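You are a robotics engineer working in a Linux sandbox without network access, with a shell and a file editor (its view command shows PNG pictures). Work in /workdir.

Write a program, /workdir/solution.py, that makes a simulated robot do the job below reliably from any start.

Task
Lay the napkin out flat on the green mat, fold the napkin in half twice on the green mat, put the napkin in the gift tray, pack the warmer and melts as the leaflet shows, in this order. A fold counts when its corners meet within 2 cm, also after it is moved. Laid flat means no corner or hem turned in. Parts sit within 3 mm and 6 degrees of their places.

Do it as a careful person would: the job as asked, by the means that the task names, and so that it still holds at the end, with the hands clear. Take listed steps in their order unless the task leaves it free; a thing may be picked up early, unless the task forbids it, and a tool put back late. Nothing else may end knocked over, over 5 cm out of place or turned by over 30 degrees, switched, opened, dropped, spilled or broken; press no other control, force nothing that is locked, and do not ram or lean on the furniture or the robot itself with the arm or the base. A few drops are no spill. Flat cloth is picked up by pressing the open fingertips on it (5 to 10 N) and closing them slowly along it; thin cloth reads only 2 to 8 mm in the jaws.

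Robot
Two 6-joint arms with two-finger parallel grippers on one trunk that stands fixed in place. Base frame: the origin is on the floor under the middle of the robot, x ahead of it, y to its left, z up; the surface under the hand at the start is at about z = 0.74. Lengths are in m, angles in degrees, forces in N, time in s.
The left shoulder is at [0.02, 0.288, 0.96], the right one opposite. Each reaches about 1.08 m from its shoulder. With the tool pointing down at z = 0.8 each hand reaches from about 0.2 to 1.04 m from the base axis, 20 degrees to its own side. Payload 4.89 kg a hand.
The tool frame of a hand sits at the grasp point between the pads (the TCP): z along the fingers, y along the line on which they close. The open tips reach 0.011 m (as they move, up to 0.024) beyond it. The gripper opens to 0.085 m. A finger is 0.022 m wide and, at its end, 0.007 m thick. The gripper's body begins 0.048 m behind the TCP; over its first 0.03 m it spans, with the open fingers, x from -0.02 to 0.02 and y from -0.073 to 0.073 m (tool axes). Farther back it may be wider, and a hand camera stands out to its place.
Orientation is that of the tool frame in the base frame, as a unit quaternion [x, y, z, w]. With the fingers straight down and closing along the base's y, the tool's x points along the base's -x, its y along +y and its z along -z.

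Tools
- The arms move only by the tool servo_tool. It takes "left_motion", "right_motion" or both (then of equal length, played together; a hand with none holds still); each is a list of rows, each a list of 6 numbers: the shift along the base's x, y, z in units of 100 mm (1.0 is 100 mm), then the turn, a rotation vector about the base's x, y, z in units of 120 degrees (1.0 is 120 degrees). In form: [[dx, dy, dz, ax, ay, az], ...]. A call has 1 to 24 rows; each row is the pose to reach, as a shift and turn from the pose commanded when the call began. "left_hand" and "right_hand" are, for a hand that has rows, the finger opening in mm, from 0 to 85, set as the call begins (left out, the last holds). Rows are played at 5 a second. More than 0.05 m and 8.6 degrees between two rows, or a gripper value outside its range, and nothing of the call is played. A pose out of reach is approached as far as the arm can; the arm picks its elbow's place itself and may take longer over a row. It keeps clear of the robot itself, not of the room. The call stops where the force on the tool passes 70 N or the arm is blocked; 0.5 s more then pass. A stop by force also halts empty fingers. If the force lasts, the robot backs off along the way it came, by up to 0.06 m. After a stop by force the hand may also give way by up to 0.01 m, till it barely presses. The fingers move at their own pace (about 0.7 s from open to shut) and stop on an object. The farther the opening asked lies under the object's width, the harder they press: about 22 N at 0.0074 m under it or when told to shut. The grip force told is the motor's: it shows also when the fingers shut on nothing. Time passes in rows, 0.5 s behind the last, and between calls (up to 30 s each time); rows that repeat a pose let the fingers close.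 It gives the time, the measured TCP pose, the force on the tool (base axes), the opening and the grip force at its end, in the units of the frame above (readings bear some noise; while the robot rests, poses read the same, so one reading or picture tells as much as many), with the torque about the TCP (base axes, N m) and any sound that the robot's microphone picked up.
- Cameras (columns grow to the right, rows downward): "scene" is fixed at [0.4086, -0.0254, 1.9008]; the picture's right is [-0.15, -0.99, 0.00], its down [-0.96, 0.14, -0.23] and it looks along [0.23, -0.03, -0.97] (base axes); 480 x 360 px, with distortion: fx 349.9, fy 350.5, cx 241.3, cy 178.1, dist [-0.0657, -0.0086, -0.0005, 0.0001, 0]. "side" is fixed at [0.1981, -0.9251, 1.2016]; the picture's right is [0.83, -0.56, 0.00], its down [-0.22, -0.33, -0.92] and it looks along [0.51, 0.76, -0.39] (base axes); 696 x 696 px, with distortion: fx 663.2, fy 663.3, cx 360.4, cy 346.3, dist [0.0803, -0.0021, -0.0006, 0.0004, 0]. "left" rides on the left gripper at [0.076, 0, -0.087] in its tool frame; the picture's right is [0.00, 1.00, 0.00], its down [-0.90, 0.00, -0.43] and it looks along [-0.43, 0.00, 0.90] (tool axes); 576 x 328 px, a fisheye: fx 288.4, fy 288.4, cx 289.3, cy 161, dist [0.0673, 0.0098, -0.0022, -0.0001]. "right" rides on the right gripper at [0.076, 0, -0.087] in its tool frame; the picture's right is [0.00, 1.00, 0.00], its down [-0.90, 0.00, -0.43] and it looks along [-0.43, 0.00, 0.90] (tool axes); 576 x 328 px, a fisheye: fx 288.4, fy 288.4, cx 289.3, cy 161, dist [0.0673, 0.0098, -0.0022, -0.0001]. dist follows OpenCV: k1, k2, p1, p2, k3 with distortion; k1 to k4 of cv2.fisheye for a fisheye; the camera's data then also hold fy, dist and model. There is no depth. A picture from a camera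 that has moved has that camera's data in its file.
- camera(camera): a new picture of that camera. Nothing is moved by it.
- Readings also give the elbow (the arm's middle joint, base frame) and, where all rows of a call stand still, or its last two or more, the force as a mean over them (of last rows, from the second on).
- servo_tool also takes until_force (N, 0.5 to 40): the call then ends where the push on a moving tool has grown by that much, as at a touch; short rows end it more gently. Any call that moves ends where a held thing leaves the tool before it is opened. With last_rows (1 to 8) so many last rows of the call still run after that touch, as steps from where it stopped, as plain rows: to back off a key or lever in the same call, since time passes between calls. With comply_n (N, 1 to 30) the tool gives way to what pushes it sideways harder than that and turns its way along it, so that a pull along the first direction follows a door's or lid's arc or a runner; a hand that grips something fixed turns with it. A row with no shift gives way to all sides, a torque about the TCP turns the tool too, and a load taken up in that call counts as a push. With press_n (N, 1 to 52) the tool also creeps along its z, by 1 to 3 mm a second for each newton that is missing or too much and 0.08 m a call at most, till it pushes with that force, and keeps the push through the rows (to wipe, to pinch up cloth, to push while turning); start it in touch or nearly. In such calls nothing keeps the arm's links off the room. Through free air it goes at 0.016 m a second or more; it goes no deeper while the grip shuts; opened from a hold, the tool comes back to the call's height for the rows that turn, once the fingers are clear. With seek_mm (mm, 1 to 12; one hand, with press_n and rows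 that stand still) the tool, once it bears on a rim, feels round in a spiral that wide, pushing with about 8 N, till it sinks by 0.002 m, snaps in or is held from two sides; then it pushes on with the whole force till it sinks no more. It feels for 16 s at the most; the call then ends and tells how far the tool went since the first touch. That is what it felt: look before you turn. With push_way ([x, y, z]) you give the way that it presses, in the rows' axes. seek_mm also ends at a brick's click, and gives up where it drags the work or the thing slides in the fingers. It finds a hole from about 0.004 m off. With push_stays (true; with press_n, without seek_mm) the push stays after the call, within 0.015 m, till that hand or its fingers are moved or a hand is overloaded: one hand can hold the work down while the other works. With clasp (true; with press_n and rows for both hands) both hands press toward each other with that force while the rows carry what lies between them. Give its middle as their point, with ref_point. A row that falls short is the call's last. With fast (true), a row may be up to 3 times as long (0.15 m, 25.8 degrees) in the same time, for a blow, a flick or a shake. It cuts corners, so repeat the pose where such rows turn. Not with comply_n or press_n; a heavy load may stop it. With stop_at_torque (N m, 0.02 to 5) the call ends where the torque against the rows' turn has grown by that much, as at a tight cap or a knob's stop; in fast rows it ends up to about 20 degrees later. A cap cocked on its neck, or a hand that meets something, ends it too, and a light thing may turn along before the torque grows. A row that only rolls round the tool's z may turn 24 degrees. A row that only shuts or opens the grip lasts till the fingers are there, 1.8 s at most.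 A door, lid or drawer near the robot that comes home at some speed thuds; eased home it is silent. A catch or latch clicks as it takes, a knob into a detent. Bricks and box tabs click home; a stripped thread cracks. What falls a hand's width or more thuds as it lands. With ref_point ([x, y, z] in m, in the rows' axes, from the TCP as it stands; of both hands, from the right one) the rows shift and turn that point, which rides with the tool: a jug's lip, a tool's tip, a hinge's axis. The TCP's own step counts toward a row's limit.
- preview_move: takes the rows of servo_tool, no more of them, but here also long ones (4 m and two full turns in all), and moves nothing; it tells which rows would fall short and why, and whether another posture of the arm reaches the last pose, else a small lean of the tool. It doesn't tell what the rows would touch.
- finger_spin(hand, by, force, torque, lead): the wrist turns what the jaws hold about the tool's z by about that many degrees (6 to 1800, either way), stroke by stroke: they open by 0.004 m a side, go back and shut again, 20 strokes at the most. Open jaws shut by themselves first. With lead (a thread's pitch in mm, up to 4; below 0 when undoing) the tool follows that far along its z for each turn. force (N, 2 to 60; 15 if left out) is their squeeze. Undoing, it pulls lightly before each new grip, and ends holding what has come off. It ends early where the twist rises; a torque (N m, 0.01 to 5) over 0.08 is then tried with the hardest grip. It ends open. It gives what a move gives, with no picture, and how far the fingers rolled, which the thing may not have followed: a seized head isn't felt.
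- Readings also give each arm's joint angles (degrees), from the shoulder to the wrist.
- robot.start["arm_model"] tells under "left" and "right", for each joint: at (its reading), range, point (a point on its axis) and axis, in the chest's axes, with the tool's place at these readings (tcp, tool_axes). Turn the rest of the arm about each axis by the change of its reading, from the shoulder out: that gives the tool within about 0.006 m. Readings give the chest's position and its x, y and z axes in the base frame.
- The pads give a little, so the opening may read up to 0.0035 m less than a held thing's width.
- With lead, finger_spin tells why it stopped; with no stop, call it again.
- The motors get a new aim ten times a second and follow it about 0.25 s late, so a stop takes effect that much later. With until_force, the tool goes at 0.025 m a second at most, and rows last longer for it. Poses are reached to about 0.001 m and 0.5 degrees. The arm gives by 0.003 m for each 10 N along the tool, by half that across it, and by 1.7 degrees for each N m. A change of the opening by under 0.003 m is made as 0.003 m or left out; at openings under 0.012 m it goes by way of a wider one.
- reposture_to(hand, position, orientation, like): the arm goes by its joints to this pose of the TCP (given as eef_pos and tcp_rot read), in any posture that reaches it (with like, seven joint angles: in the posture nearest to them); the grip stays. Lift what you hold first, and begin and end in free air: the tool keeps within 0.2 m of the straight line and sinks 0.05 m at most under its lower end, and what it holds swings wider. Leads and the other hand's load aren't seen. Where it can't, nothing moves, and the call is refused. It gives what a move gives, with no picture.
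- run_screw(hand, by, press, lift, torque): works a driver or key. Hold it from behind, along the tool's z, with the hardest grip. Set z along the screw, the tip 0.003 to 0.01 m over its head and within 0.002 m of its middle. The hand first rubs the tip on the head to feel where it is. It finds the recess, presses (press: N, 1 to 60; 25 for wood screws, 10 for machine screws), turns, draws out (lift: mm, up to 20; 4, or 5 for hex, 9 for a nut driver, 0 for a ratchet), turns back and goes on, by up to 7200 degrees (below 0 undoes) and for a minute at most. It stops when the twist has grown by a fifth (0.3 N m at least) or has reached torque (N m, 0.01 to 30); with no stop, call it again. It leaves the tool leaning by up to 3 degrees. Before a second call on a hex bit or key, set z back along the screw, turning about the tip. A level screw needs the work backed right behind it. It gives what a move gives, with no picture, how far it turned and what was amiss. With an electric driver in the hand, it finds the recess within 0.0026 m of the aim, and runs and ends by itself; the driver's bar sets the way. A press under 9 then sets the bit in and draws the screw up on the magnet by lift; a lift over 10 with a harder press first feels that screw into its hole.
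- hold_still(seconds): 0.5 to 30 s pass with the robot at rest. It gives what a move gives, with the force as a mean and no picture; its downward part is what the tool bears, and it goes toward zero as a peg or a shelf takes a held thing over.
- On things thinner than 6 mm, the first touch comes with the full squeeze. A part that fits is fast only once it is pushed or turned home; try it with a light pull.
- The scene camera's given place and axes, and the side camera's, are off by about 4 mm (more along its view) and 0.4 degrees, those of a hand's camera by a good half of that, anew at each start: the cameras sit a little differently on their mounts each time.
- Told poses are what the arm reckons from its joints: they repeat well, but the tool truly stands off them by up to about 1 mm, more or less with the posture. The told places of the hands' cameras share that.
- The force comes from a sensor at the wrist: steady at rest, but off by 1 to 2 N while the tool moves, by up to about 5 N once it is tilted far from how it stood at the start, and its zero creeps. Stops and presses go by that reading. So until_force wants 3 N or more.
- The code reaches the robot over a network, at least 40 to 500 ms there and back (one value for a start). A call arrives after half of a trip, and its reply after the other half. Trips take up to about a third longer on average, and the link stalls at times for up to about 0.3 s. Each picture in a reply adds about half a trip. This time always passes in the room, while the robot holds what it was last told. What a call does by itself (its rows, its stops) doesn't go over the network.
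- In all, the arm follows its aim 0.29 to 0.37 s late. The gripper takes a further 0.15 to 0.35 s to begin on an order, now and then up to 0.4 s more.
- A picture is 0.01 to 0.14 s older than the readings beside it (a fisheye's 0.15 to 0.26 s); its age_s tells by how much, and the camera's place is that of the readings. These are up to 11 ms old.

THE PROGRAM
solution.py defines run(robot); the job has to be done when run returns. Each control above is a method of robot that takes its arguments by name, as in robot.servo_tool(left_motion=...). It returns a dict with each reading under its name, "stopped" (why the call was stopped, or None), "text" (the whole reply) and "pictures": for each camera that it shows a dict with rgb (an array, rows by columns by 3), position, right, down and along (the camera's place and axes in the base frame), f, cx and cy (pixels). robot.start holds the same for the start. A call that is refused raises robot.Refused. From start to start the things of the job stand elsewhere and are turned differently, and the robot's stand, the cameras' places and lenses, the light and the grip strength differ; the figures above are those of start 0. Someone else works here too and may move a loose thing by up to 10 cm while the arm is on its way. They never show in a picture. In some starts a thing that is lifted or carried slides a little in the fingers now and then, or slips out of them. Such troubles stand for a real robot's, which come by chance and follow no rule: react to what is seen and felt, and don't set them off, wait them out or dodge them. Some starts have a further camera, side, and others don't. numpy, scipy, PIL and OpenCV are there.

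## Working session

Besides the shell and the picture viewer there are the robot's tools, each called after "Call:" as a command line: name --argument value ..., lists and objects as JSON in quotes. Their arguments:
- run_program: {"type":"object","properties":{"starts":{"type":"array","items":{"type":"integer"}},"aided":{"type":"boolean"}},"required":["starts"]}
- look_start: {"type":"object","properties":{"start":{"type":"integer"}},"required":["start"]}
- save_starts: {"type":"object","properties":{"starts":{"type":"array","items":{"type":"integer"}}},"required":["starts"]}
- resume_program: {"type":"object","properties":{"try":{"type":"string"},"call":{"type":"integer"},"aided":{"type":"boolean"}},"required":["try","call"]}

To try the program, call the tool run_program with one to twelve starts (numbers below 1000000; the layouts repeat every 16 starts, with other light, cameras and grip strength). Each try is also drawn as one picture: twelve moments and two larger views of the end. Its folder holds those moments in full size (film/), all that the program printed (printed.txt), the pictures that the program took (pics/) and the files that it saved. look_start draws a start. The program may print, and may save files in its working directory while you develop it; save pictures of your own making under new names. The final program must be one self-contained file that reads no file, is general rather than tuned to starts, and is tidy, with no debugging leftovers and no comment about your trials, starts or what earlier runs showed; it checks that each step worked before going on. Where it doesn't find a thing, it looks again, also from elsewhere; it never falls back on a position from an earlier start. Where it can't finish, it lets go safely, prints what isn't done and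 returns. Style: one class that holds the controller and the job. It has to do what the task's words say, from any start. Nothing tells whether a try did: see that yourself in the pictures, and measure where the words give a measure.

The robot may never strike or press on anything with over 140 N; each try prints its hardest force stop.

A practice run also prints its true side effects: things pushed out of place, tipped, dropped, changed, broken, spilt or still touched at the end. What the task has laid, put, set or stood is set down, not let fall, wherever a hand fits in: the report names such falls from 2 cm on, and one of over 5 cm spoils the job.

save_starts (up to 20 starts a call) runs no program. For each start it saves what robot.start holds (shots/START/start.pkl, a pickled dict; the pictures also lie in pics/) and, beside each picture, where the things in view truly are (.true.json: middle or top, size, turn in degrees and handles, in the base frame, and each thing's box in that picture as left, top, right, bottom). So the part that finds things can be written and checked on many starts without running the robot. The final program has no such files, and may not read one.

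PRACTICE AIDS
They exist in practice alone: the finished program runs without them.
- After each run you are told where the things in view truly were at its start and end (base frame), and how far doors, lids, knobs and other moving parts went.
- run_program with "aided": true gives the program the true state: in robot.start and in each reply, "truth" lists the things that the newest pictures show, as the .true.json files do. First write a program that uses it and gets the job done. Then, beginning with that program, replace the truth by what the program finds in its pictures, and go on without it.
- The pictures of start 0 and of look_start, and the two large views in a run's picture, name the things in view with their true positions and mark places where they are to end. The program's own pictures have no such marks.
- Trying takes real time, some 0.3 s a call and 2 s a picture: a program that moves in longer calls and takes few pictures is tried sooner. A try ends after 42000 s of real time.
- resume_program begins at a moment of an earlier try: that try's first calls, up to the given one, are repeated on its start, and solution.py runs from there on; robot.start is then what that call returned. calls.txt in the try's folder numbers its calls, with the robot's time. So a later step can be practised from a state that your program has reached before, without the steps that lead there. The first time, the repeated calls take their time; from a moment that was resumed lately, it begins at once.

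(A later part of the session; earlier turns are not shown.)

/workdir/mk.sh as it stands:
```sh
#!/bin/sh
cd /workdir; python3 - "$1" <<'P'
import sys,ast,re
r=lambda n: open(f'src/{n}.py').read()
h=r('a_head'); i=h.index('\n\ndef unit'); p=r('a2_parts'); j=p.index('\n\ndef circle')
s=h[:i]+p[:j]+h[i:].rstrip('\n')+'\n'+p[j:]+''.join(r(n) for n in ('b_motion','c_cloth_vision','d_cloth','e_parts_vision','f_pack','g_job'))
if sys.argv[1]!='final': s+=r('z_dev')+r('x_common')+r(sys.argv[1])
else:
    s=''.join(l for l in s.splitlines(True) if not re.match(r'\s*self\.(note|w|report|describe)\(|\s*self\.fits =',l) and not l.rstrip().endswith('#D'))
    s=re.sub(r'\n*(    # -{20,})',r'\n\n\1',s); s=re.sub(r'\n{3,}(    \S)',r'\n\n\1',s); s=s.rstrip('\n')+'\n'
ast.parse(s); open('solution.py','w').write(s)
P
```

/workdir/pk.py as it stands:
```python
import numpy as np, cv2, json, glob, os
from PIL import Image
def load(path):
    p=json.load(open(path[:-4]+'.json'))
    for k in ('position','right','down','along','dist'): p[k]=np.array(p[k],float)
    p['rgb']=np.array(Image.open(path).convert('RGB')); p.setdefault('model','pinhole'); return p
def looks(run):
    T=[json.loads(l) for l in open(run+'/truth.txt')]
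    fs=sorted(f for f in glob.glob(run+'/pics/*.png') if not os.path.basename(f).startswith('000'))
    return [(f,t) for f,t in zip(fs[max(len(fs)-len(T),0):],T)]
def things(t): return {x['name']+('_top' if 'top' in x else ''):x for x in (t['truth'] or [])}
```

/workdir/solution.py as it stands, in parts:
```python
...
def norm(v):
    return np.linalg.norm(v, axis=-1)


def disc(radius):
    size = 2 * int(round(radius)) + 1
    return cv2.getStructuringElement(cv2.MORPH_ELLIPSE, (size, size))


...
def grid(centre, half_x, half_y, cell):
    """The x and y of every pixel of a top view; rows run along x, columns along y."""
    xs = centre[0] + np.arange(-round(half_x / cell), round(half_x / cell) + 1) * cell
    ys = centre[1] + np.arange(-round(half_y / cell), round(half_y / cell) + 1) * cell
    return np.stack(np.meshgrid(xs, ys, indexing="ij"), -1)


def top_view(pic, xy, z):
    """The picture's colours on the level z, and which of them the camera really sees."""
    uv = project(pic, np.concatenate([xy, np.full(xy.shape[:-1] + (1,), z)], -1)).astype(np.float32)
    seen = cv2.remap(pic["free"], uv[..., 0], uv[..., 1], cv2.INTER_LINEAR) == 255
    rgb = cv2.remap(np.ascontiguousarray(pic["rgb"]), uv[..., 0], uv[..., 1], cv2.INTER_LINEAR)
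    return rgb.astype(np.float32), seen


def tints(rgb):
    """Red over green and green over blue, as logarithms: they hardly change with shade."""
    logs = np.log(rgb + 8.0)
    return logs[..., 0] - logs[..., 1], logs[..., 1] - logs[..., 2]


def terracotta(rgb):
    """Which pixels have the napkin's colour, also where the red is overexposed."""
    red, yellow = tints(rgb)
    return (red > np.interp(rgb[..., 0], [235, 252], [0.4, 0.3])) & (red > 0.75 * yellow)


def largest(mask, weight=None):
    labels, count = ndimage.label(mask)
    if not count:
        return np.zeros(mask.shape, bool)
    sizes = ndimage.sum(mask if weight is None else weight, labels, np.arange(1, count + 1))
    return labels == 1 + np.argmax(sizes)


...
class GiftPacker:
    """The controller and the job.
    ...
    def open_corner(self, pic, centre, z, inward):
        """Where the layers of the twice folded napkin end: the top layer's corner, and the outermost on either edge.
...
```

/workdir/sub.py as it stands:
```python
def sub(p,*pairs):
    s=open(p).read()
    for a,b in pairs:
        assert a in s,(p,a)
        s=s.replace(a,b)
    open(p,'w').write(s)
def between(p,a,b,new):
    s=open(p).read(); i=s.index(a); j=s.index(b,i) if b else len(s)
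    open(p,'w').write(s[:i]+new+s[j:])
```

View /workdir/runs/066_start306/film.png

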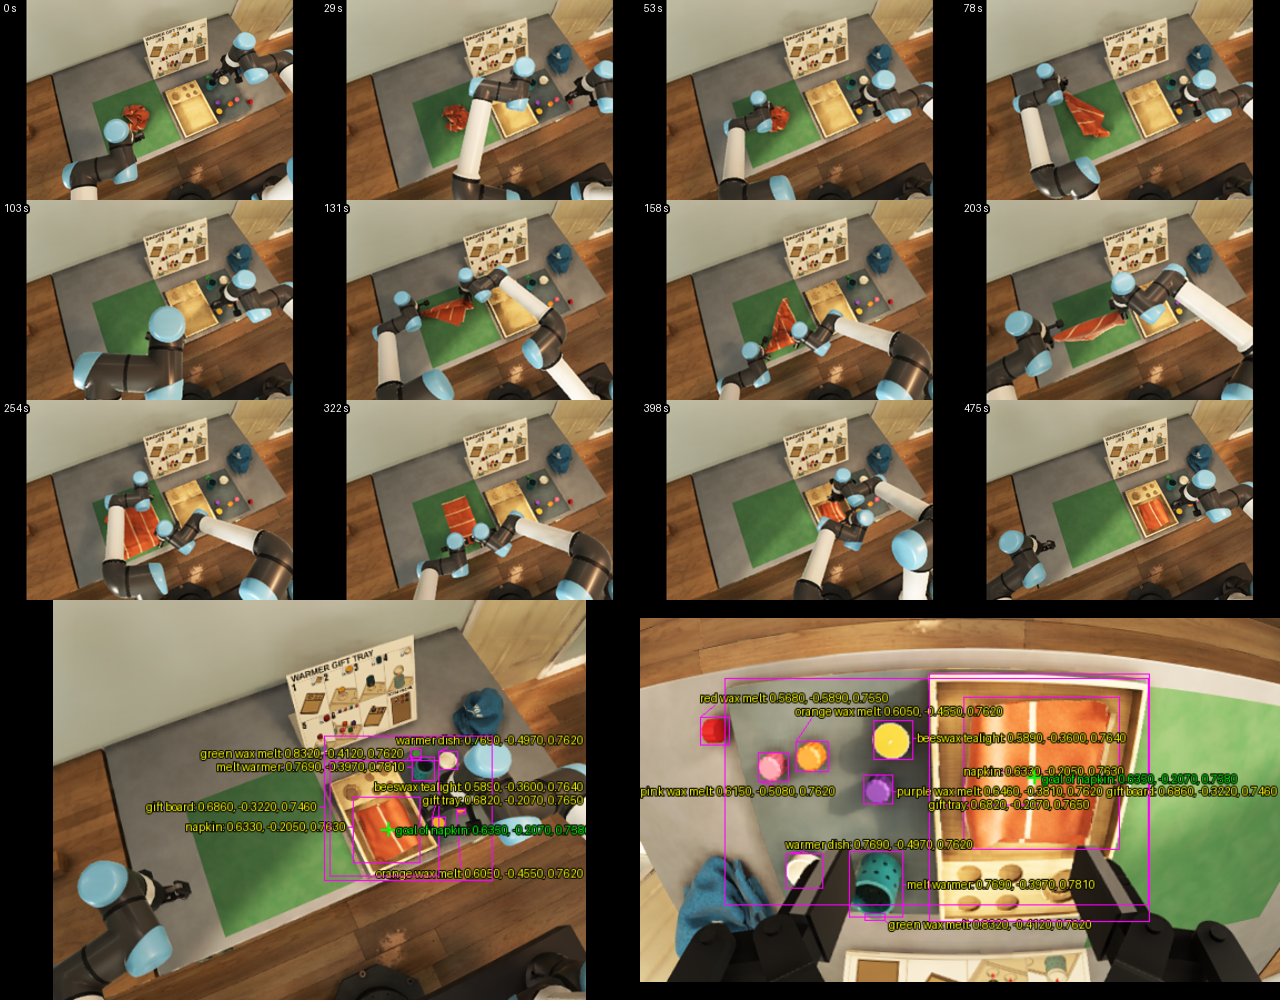

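```bash
cd /workdir; grep -n "def terracotta" -A12 solution.py; grep -n "def napkin_mask" -A24 solution.py; grep -n "def open_corner" -A42 solution.py; cat > m306.py <<'P'
import numpy as np,cv2,glob
from pk import load
import solution as S
from scipy import ndimage
rows=[]
for f in ('312','316','319'):
    pic=load(f'runs/066_start306/pics/{f}_right.png'); pic['free']=np.full(pic['rgb'].shape[:2],255,np.uint8)
    xy=S.grid(np.array([.748,.148])+(-0.02,-0.35),0.22,0.35,S.CELL)
    rgb,seen=S.top_view(pic,xy,S.TABLE+0.025)
    t=S.terracotta(rgb)
    red,yel=S.tints(rgb); near=(np.abs(xy-[.633,-.205])<.06).all(-1); wood=(np.abs(xy-[.79,-.19])<.008).all(-1)
    print(f,np.percentile(rgb[near],[10,50,90],axis=0).round().tolist(),np.percentile(red[near],[10,50,90]).round(2),np.percentile(yel[near],[10,50,90]).round(2),'wood',np.median(red[wood]).round(2),np.median(yel[wood]).round(2))
    rows.append(np.hstack([np.uint8(rgb)[...,::-1],np.dstack([np.uint8(255*(t>0.5))]*3)]))
cv2.imwrite('m306.png',np.vstack(rows))
P
python3 m306.py
```

```text
121:def terracotta(rgb):
122-    """Which pixels have the napkin's colour, also where the red is overexposed."""
123-    red, yellow = tints(rgb)
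124-    return (red > np.interp(rgb[..., 0], [235, 252], [0.4, 0.3])) & (red > 0.75 * yellow)
125-
126-
127-def largest(mask, weight=None):
128-    labels, count = ndimage.label(mask)
129-    if not count:
130-        return np.zeros(mask.shape, bool)
131-    sizes = ndimage.sum(mask if weight is None else weight, labels, np.arange(1, count + 1))
132-    return labels == 1 + np.argmax(sizes)
133-
440:    def napkin_mask(pic, xy, z):
441-        """Where the level z shows the napkin's terracotta, with the stripes between."""
442-        rgb, seen = top_view(pic, xy, z)
443-        rgb = cv2.GaussianBlur(rgb, (0, 0), 0.8)
444-        strong = seen & terracotta(rgb) & (rgb[..., 0] > 45)
445-        return cv2.morphologyEx(strong.astype(np.uint8), cv2.MORPH_CLOSE, disc(5)) > 0
446-
447-    def see_cloth(self, pic):
448-        """The napkin as seen from above: its mask, its area and its outline."""
449-        xy = grid(self.mat + (0.07, 0.08), 0.30, 0.31, CELL)
450-        rgb, seen = top_view(pic, xy, TABLE + 0.003)
451-        rgb = cv2.GaussianBlur(rgb, (0, 0), 0.8)
452-        red = tints(rgb)[0]
453-        on_mat = seen & (np.abs(xy - self.mat).max(-1) < MAT / 2 - 0.009)
454-        green = on_mat & (red < -0.08)
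455-        if green.sum() < 500:
456-            return None
457-        mat_red, mat_light = np.median(red[green]), np.median(rgb[..., 1][green])
458-        strong = seen & (terracotta(rgb) | on_mat & (red > 0.22)) & (rgb[..., 0] > 0.3 * mat_light)
459-        pale = on_mat & (red > 0.2 * mat_red) & ((rgb[..., 0] > 0.95 * mat_light) | (red > 0.25))
460-        strong = cv2.morphologyEx(strong.astype(np.uint8), cv2.MORPH_CLOSE, disc(5)) > 0
461-        mask = cv2.morphologyEx((strong | pale).astype(np.uint8), cv2.MORPH_OPEN, disc(1)) > 0
462-        labels, count = ndimage.label(mask)
463-        sizes = ndimage.sum(strong & on_mat, labels, np.arange(count + 1)) * CELL ** 2
464-        mask = ndimage.binary_fill_holes(mask & (sizes > 0.0003)[labels])
582:    def open_corner(self, pic, centre, z, inward):
583-        """Where the layers of the twice folded napkin end: the top layer's corner, and the outermost on either edge.
584-
585-        inward is the way into the napkin from there. Going inward, the hem of a higher layer shows as a step
586-        from dark to light. None if the napkin is not there, or if a flap of it is turned back.
587-        """
588-        xy = centre + grid((0.0, 0.0), 0.14, 0.14, FINE) @ np.array([unit(inward - 45), unit(inward + 45)])
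589-        rgb, seen = top_view(pic, xy, z)
590-        masks = self.folded_masks(rgb, seen)
591-        if masks is None:
592-            return None
593-        (dyed, mask), light = masks, np.log(rgb[..., 0] + rgb[..., 1] + 10)
594-        pixels = np.argwhere(mask)
595-        pixels = pixels[norm(pixels - pixels[np.argmin(pixels.sum(1))]) * FINE < 0.025]
596-        plain, outer, top, tips, flap = ndimage.binary_erosion(dyed, iterations=6), pixels.min(0), pixels.min(0), [], 0
597-        for axis, lines in enumerate((self.hem_lines(light, mask), self.hem_lines(light.T, mask.T))):
598-            edge = pixels[(pixels[:, axis] - outer[axis]) * FINE < 0.0025]
599-            tips.append(edge[np.argmin(edge[:, 1 - axis])])
600-            for line in lines:
601-                depth, along = ((line - (outer[axis], top[0] if axis else outer[1])) * FINE).T
602-                near = (depth < 0.06) & (along >= 0) & (along < 0.028)
603-                if near.sum() >= 15:
604-                    top[axis] = max(top[axis], np.median(line[near & (along < along[near].min() + 0.005), 0]))
605-                flap += (plain[line[:, axis], line[:, 1 - axis]]
606-                         & (depth > 0.05) & (np.hypot(depth, along) < 0.135)).sum()
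607-        return None if flap > 150 else np.array([xy[tuple(pixel)] for pixel in (top, *tips)])
608-
609-    # ------------------------------------------------------------------ handling the napkin
610-
611-    def on_mat(self, x, y):
612-        return self.mat + (x, y)
613-
614-    def park(self, hand):
615-        return self.aim(hand, self.on_mat(-0.12, 0.27) if hand == "left" else self.on_mat(-0.17, -0.44), 1.0)
616-
617-    def survey(self):
618-        """A picture of the whole mat from the left hand, the right one out of the way."""
619-        self.go({"left": [self.raised("left", 0.86), self.aim("left", self.on_mat(-0.11, 0.02), 1.17)],
620-                 "right": [self.raised("right", 0.86), self.park("right")]}, grip=dict.fromkeys(HANDS, 85))
621-        return self.look("left")
622-
623-    def right_view(self):
624-        """Look at the near half of the mat with the right hand, while the left one holds the napkin."""
312 [[230.0, 128.0, 58.0], [238.0, 153.0, 78.0], [244.0, 215.0, 170.0]] [0.12 0.42 0.57] [0.23 0.63 0.72] wood 0.05 0.29
316 [[237.0, 137.0, 66.0], [247.0, 170.0, 97.0], [253.0, 234.0, 199.0]] [0.08 0.36 0.51] [0.16 0.52 0.68] wood 0.06 0.28
319 [[0.0, 0.0, 0.0], [222.0, 137.0, 64.0], [230.0, 182.0, 120.0]] [0.   0.38 0.57] [0.   0.59 0.74] wood 0.07 0.31
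```

View /workdir/m306.png

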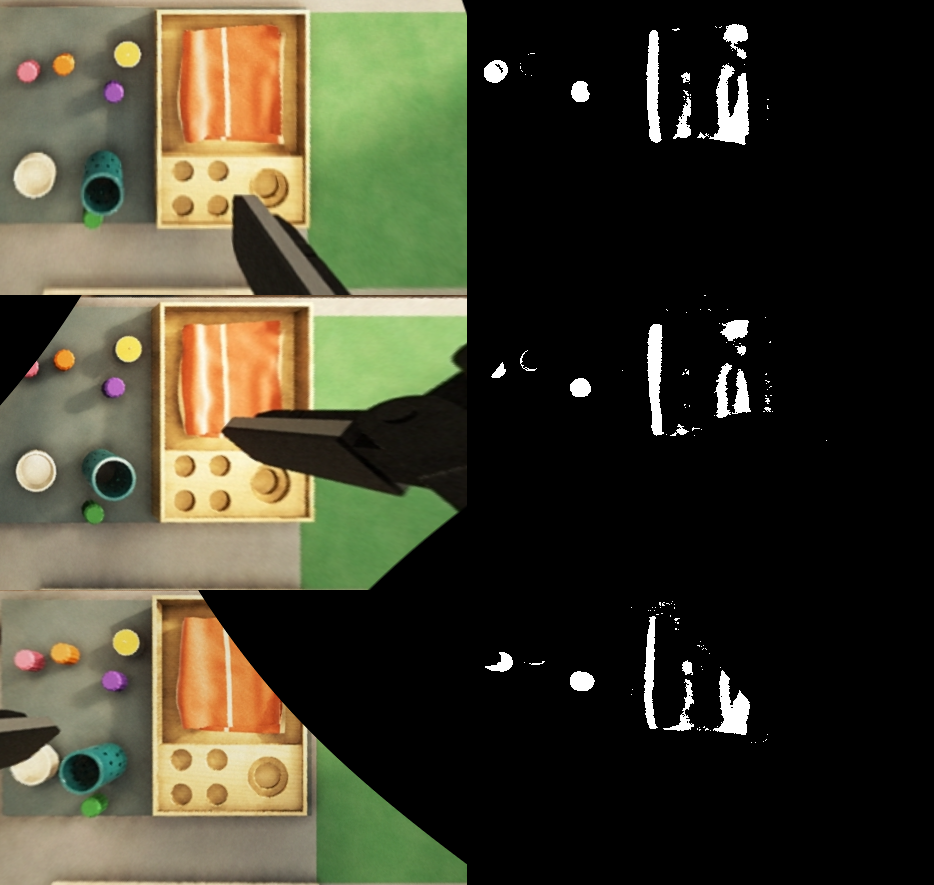

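```bash
cd /workdir; grep -n "napkin_mask\|terracotta(" solution.py; grep -n "def folded_masks" -A22 solution.py; cat > m307.py <<'P'
import numpy as np,cv2,glob,os,json
from pk import load
import solution as S
from scipy import ndimage
from multiprocessing import Pool
def new(pic,xy,z):
    rgb,seen=S.top_view(pic,xy,z); rgb=cv2.GaussianBlur(rgb,(0,0),0.8)
    red,yellow=S.tints(rgb)
    glaring=(rgb[...,0]>210)&(red>0.3)&(red>0.58*yellow)
    strong=seen&(S.terracotta(rgb)|glaring)&(rgb[...,0]>45)
    return cv2.morphologyEx(strong.astype(np.uint8),cv2.MORPH_CLOSE,S.disc(5))>0
def one(d):
    o=d[5:]
    fs=sorted(glob.glob(d+'/pics/*_right.png'),key=lambda f:int(os.path.basename(f).split('_')[0])); mat=None; res=[]
    for f in fs[1:]:
        j=json.load(open(f[:-4]+'.json')); p=np.array(j['position'])
        if p[2]<1.17: continue
        pic=load(f); pic['free']=np.full(pic['rgb'].shape[:2],255,np.uint8)
        if mat is None: mat=MAT[int(d[-3:])%16]
        xy=S.grid(mat+(-0.02,-0.35),0.22,0.35,S.CELL); xy=xy
        off=xy[...,1]<mat[1]-0.24
        res.append('%s:%d/%d'%(os.path.basename(f)[:-10],*[1000*(ndimage.distance_transform_edt(m(pic,xy,S.TABLE+.025)&off)*S.CELL).max() for m in (S.GiftPacker.napkin_mask,new)]))
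    return o+' '+' '.join(res[:7])
MAT={k%16:np.array(v) for k,v in {301:(.648,.248),302:(.698,.248),303:(.798,.148),304:(.698,.098),305:(.798,.148),306:(.748,.148),307:(.648,.098),308:(.748,.298),309:(.798,.248),310:(.748,.298),311:(.698,.148),312:(.648,.148),201:(.798,.248),202:(.748,.148),203:(.748,.148),204:(.598,.248)}.items()}
if __name__=='__main__':
    with Pool(4) as p: print('\n'.join(p.map(one,sorted(glob.glob('runs/06[26]_start*')+glob.glob('runs/06[14]_start*')+glob.glob('runs/053_start*')))))
P
timeout 100 python3 m307.py
```

```text
121:def terracotta(rgb):
440:    def napkin_mask(pic, xy, z):
444:        strong = seen & terracotta(rgb) & (rgb[..., 0] > 45)
458:        strong = seen & (terracotta(rgb) | on_mat & (red > 0.22)) & (rgb[..., 0] > 0.3 * mat_light)
1129:        cloth = xy[largest(self.napkin_mask(pic, xy, BAY_FLOOR + 0.006))]
1173:            depth = ndimage.distance_transform_edt(self.napkin_mask(pic, xy, TABLE + 0.025)) * CELL
556:    def folded_masks(rgb, seen):
557-        """In a fine top view of the folded napkin: its dyed part, and all that it covers."""
558-        rgb = cv2.GaussianBlur(rgb, (0, 0), 1.6)
559-        red, yellow = tints(rgb)
560-        dyed = seen & (red > np.interp(rgb[..., 0], [235, 252], [0.5, 0.38])) & (red > 0.75 * yellow)
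561-        solid = cv2.morphologyEx(cv2.morphologyEx(np.uint8(dyed), cv2.MORPH_CLOSE, disc(18)), cv2.MORPH_OPEN, disc(8))
562-        dyed &= ndimage.binary_dilation(largest(solid), iterations=4)
563-        if dyed.sum() * FINE ** 2 < 0.009:
564-            return None
565-        stripes = (seen & (red > 0.0) & (red < 0.35) & (yellow < np.median(yellow[dyed]) - 0.21)
566-                   & (rgb[..., 0] > 0.8 * np.median(rgb[..., 0][dyed])) & (cv2.dilate(np.uint8(dyed), disc(18)) > 0))
567-        mask = cv2.morphologyEx(np.uint8(dyed | stripes), cv2.MORPH_CLOSE, disc(8))
568-        mask = cv2.morphologyEx(mask, cv2.MORPH_OPEN, disc(4))
569-        return dyed, cv2.fillConvexPoly(np.zeros_like(mask), cv2.convexHull(cv2.findNonZero(mask)), 1) > 0
570-
571-    @staticmethod
572-    def hem_lines(light, mask):
573-        """The long lines at which a picture steps sharply from dark to light down its rows, as lists of pixels."""
574-        rise = ndimage.gaussian_filter(light, (1.0, 2.5), order=(1, 0))
575-        rise -= np.maximum(ndimage.gaussian_filter1d(rise, 5, axis=0), 0)
576-        fall = ndimage.maximum_filter1d(-rise, 21, axis=0, origin=8)
577-        least = np.clip(0.9 * fall, 3.2 * np.median(np.abs(rise[mask])), 0.035)
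578-        lines = ndimage.label((rise > least) & mask, np.ones((3, 3)))[0]
053_start101 005:15/15
053_start102 005:14/15 271:14/14 320:52/54 465:15/15 513:79/79 653:15/15 701:54/79
053_start103 005:16/16 196:16/16 248:44/46 321:9/9 468:16/16 518:43/49
053_start104 005:16/16
053_start105 005:16/16
053_start106 005:16/16 194:16/16 244:78/78 407:16/16 455:79/81
053_start107 004:15/15 459:15/15 508:72/72 655:15/15 704:76/77 773:11/11
053_start108 004:16/16 207:16/16 257:76/78 634:16/16 682:81/81 801:16/16 848:81/81
053_start109 005:16/16
053_start110 005:15/15 192:14/14 242:74/75
053_start111 005:16/16 348:16/16 398:80/82 662:16/16 710:79/81
053_start112 005:16/16
061_start113 005:15/15 222:16/16
061_start114 004:15/15 257:15/15 321:75/75
061_start115 004:16/16
061_start116 004:16/16
061_start117 004:13/14 389:16/16 451:31/45
061_start118 005:10/13 283:13/14 346:51/53
061_start119 005:15/15 385:16/16 458:72/72
061_start120 005:15/15 228:15/15 301:78/78
061_start121 004:17/17 433:16/16
061_start122 005:16/16 202:16/16 267:69/71
061_start123 004:15/15
061_start124 005:15/15 226:16/16 308:54/58 384:0/0 428:0/0
062_start201 005:16/16 213:16/16 266:78/80
062_start202 004:16/16 259:16/16 311:76/76 385:76/78
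062_start203 004:16/16 284:16/16 336:81/81
062_start204 005:16/16 204:16/16 248:79/81
062_start205 005:16/16 185:16/16 239:78/79
062_start206 005:15/15 1018:15/15 1059:76/76
062_start207 005:16/16 625:16/16 675:57/79
062_start208 005:15/15 194:15/15 246:71/72
062_start209 005:16/16 367:16/16 409:74/74
062_start210 005:16/16 1260:16/16 1309:79/79 1369:79/79 1385:79/79
062_start211 004:16/16 217:16/16 270:80/81
062_start212 004:16/16 359:15/15 402:73/73 468:73/73
064_start213 005:13/14
064_start214 005:13/13
064_start215 005:15/15
064_start216 005:15/15
064_start217 005:16/16
064_start218 004:16/16
064_start219 005:16/16
064_start220 005:15/15
066_start301 005:16/16 484:16/16 535:72/73
066_start302 005:14/14 183:15/15 238:57/57 305:57/57
066_start303 005:16/16 198:15/15 250:57/77
066_start304 004:16/16 215:16/16 267:85/85 334:85/86
066_start305 004:15/15 178:16/16 234:59/61 383:15/15 425:61/72
066_start306 004:15/15 248:15/15 312:24/54
066_start307 004:16/16
066_start308 005:15/15 378:15/15 428:56/78 511:55/78
066_start309 004:7/9 397:9/10 449:39/42 514:42/42
066_start310 004:14/15
066_start311 005:16/16 328:16/16 380:36/41 446:39/40
066_start312 004:15/15 163:16/16 239:76/80
```

```bash
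cd /workdir; cat > m308.py <<'P'
import numpy as np,cv2,glob,os,json
from pk import load
import solution as S
from m307 import new,MAT
from multiprocessing import Pool
from scipy.spatial.distance import pdist
G=S.GiftPacker.__new__(S.GiftPacker)
def one(d):
    o=d[5:]; bay=MAT[int(d[-3:])%16]+(-.113,-.355)
    for f in sorted(glob.glob(d+'/pics/*_right.png'),key=lambda f:int(os.path.basename(f).split('_')[0]))[1:]:
        j=json.load(open(f[:-4]+'.json')); p=np.array(j['position'])
        if abs(j['right'][0])<.99: continue
        if abs(p[2]-1.037)<.004 and abs(p[1]-bay[1])<.1 and abs(p[0]-bay[0]+.04)<.02:
            pic=load(f); pic['free']=np.full(pic['rgb'].shape[:2],255,np.uint8); xy=S.grid(bay,.17,.17,S.CELL)
            o+=' bay%s:%d/%d'%(os.path.basename(f)[:-10],*[1000*np.abs(xy[S.largest(m(pic,xy,.764))]-bay).max(initial=0) for m in (S.GiftPacker.napkin_mask,new)])
        elif abs(p[2]-.972)<.004 and abs(p[1]-bay[1])<.1 and abs(p[0]-bay[0]+.06)<.02 and d[5:8]=='066':
            pic=load(f); pic['free']=np.full(pic['rgb'].shape[:2],255,np.uint8)
            e=G.open_corner(pic,bay,.760,-45.)
            o+=' c%s:%s'%(os.path.basename(f)[:-10],None if e is None else int(1000*pdist(e).max()))
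    return o
if __name__=='__main__':
    with Pool(4) as p: print('\n'.join(x for x in p.map(one,sorted(glob.glob('runs/06[126]_start*')+glob.glob('runs/053_start*'))) if 'bay' in x))
P
timeout 100 python3 m308.py
```

```text
053_start102 bay313:91/91 bay506:91/91 bay695:96/96
053_start103 bay242:109/109 bay511:109/109
053_start106 bay238:99/99 bay449:100/100
053_start107 bay502:85/85 bay697:94/94
053_start108 bay251:102/102 bay675:98/98 bay842:100/100
053_start110 bay236:92/92
053_start111 bay391:96/96 bay704:93/93
061_start114 bay294:92/92
061_start117 bay425:109/109
061_start118 bay319:84/84
061_start119 bay423:94/94
061_start120 bay266:88/88
061_start122 bay240:89/89
061_start124 bay265:97/97
062_start201 bay241:107/107
062_start202 bay286:89/91
062_start203 bay312:90/90
062_start204 bay232:97/97
062_start205 bay214:96/96
062_start206 bay1044:103/103
062_start207 bay652:106/106
062_start208 bay221:101/101
062_start209 bay393:98/98
062_start210 bay1285:106/106
062_start211 bay246:98/98
062_start212 bay387:103/103
066_start301 bay511:88/88 c514:16 c523:13 c532:8
066_start302 bay213:91/91 c216:21 c224:8 c234:7
066_start303 bay225:91/91 c228:16 c237:13 c247:14
066_start304 bay242:104/104 c246:12 c254:7 c264:10
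066_start305 bay206:97/97 c209:16 c218:11 c228:15 bay410:94/94 c413:9 c422:6
066_start306 bay276:89/89 c279:16 c288:24 c296:23 c306:18
066_start308 bay404:103/103 c407:13 c415:9 c425:6
066_start309 bay425:92/92 c428:14 c437:10 c446:9
066_start311 bay356:101/101 c359:16 c367:15 c377:12
066_start312 bay193:103/103 c196:51 c205:41 c214:32 c223:23 c232:22
```

```bash
cd /workdir; python3 - <<'P'
from sub import sub
sub('src/c_cloth_vision.py',('''        """Where the level z shows the napkin's terracotta, with the stripes between."""''','''        """Where the level z shows the napkin's terracotta, or the orange it turns in glare, with its stripes."""'''),
('''        strong = seen & terracotta(rgb) & (rgb[..., 0] > 45)
''','''        red, yellow = tints(rgb)
        glaring = (rgb[..., 0] > 210) & (red > 0.3) & (red > 0.58 * yellow)
        strong = seen & (terracotta(rgb) | glaring) & (rgb[..., 0] > 45)
'''))
P
./mk.sh final; python3 lint.py | head -2; diff solution.py tested_066.py; grep -n "clock" solution.py; grep -n "leeway" solution.py
cat > judge66.py <<'P'
import numpy as np, itertools
D = {
301: ([[0.454,-0.041,0.772],[0.46,-0.033,0.759],[0.456,-0.032,0.764],[0.456,-0.034,0.764]],[0.582,-0.107],[[0.686,-0.051],[0.687,-0.052],[0.687,-0.051],[0.661,-0.127],[0.661,-0.179],[0.712,-0.126],[0.713,-0.178],[0.687,-0.051]]),
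302: ([[0.498,-0.041,0.763],[0.492,-0.039,0.765],[0.498,-0.037,0.764],[0.501,-0.044,0.776]],[0.632,-0.107],[[0.737,-0.053],[0.735,-0.052],[0.736,-0.052],[0.711,-0.128],[0.712,-0.18],[0.762,-0.128],[0.762,-0.18],[0.736,-0.052]]),
303: ([[0.614,-0.121,0.761],[0.615,-0.128,0.759],[0.616,-0.134,0.771],[0.621,-0.122,0.77]],[0.732,-0.208],[[0.836,-0.153],[0.837,-0.152],[0.836,-0.152],[0.811,-0.228],[0.812,-0.281],[0.863,-0.228],[0.862,-0.28],[0.837,-0.151]]),
304: ([[0.513,-0.181,0.765],[0.519,-0.175,0.763],[0.51,-0.176,0.761],[0.506,-0.175,0.761]],[0.631,-0.257],[[0.735,-0.202],[0.736,-0.202],[0.736,-0.202],[0.71,-0.277],[0.711,-0.329],[0.761,-0.278],[0.761,-0.329],[0.736,-0.202]]),
305: ([[0.616,-0.136,0.759],[0.606,-0.141,0.769],[0.606,-0.139,0.77],[0.617,-0.138,0.762]],[0.732,-0.207],[[0.836,-0.151],[0.837,-0.152],[0.838,-0.151],[0.812,-0.226],[0.812,-0.278],[0.862,-0.227],[0.863,-0.278],[0.838,-0.151]]),
308: ([[0.555,0.013,0.763],[0.561,0.02,0.76],[0.56,0.005,0.759],[0.563,0.007,0.759]],[0.682,-0.057],[[0.786,-0.002],[0.786,-0.002],[0.787,-0.003],[0.761,-0.077],[0.761,-0.13],[0.813,-0.077],[0.812,-0.13],[0.787,-0.003]]),
309: ([[0.615,-0.04,0.763],[0.613,-0.056,0.759],[0.618,-0.029,0.759],[0.623,-0.032,0.759]],[0.732,-0.107],[[0.837,-0.053],[0.836,-0.052],[0.837,-0.051],[0.812,-0.127],[0.812,-0.179],[0.862,-0.127],[0.863,-0.179],[0.837,-0.052]]),
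311: ([[0.516,-0.122,0.762],[0.518,-0.126,0.759],[0.513,-0.133,0.77],[0.512,-0.134,0.768]],[0.632,-0.207],[[0.737,-0.151],[0.737,-0.151],[0.738,-0.151],[0.711,-0.227],[0.712,-0.278],[0.763,-0.226],[0.763,-0.278],[0.737,-0.151]]),
}
S = np.array([[105,54.8],[105,54.8],[105,54.8],[79.6,-20.1],[79.6,-71.8],[130.4,-20.1],[130.4,-71.8],[105,54.8]])
for k,(c,t,p) in D.items():
    c=np.array(c)*1000; e=np.array(p)*1000-np.array(t)*1000-S
    print(k,"corners %.1f"%max(np.linalg.norm(a-b) for a,b in itertools.combinations(c,2)),"parts max %.1f"%np.linalg.norm(e,axis=1).max())
P
python3 judge66.py; cat runs/066_start3*/printed.txt | sort | uniq -c
```

```text
undefined attrs {'profile'}
1676 lines; >120: 0 max 120
22c22
< NAPKIN_TIME = 3100.0   # the clock time after which the napkin is given up
---
> NAPKIN_TIME = 1150.0   # the clock time after which the napkin is given up
441c441
<         """Where the level z shows the napkin's terracotta, or the orange it turns in glare, with its stripes."""
---
>         """Where the level z shows the napkin's terracotta, with the stripes between."""
444,446c444
<         red, yellow = tints(rgb)
<         glaring = (rgb[..., 0] > 210) & (red > 0.3) & (red > 0.58 * yellow)
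<         strong = seen & (terracotta(rgb) | glaring) & (rgb[..., 0] > 45)
---
>         strong = seen & terracotta(rgb) & (rgb[..., 0] > 45)
21:PATIENCE = 2600.0      # the clock time up to which a fold that is not neat is done again
22:NAPKIN_TIME = 3100.0   # the clock time after which the napkin is given up
525:        """The four corners of a napkin that lies roughly square, counterclockwise from the near left one."""
1605:        return np.interp(self.now["clock"] / PATIENCE, [0.5, 0.95, 1.0], [1.0, 1.15, 2.5])
1620:        while self.now["clock"] < NAPKIN_TIME:
944:        if max(norm(shifts).max() / 0.012, shifts[2, 1] / 0.0052) > self.leeway():
1603:    def leeway(self):
1609:        if self.unflatness(cloth) < min(self.leeway(), 1.5):
1611:        if before in (0, 1) and self.misfold(cloth, 1) < self.leeway():
1613:        if before in (1, 2) and self.misfold(cloth, 2) < self.leeway():
1628:            if folds == 2 and self.settle_on_mat(cloth) > 0.015 * self.leeway():
1639:                if apart < 0.016 * self.leeway():
301 corners 16.4 parts max 1.6
302 corners 15.1 parts max 2.0
303 corners 16.5 parts max 2.2
304 corners 13.2 parts max 1.0
305 corners 15.2 parts max 1.6
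308 corners 15.1 parts max 1.3
309 corners 27.5 parts max 1.2
311 corners 14.0 parts max 1.6
      4 Not done: the napkin, finding the sockets, the tealight, the warmer, the dish, the red melt, the purple melt, the orange melt, the green melt, the pink melt
      8 The gift tray is packed.
```

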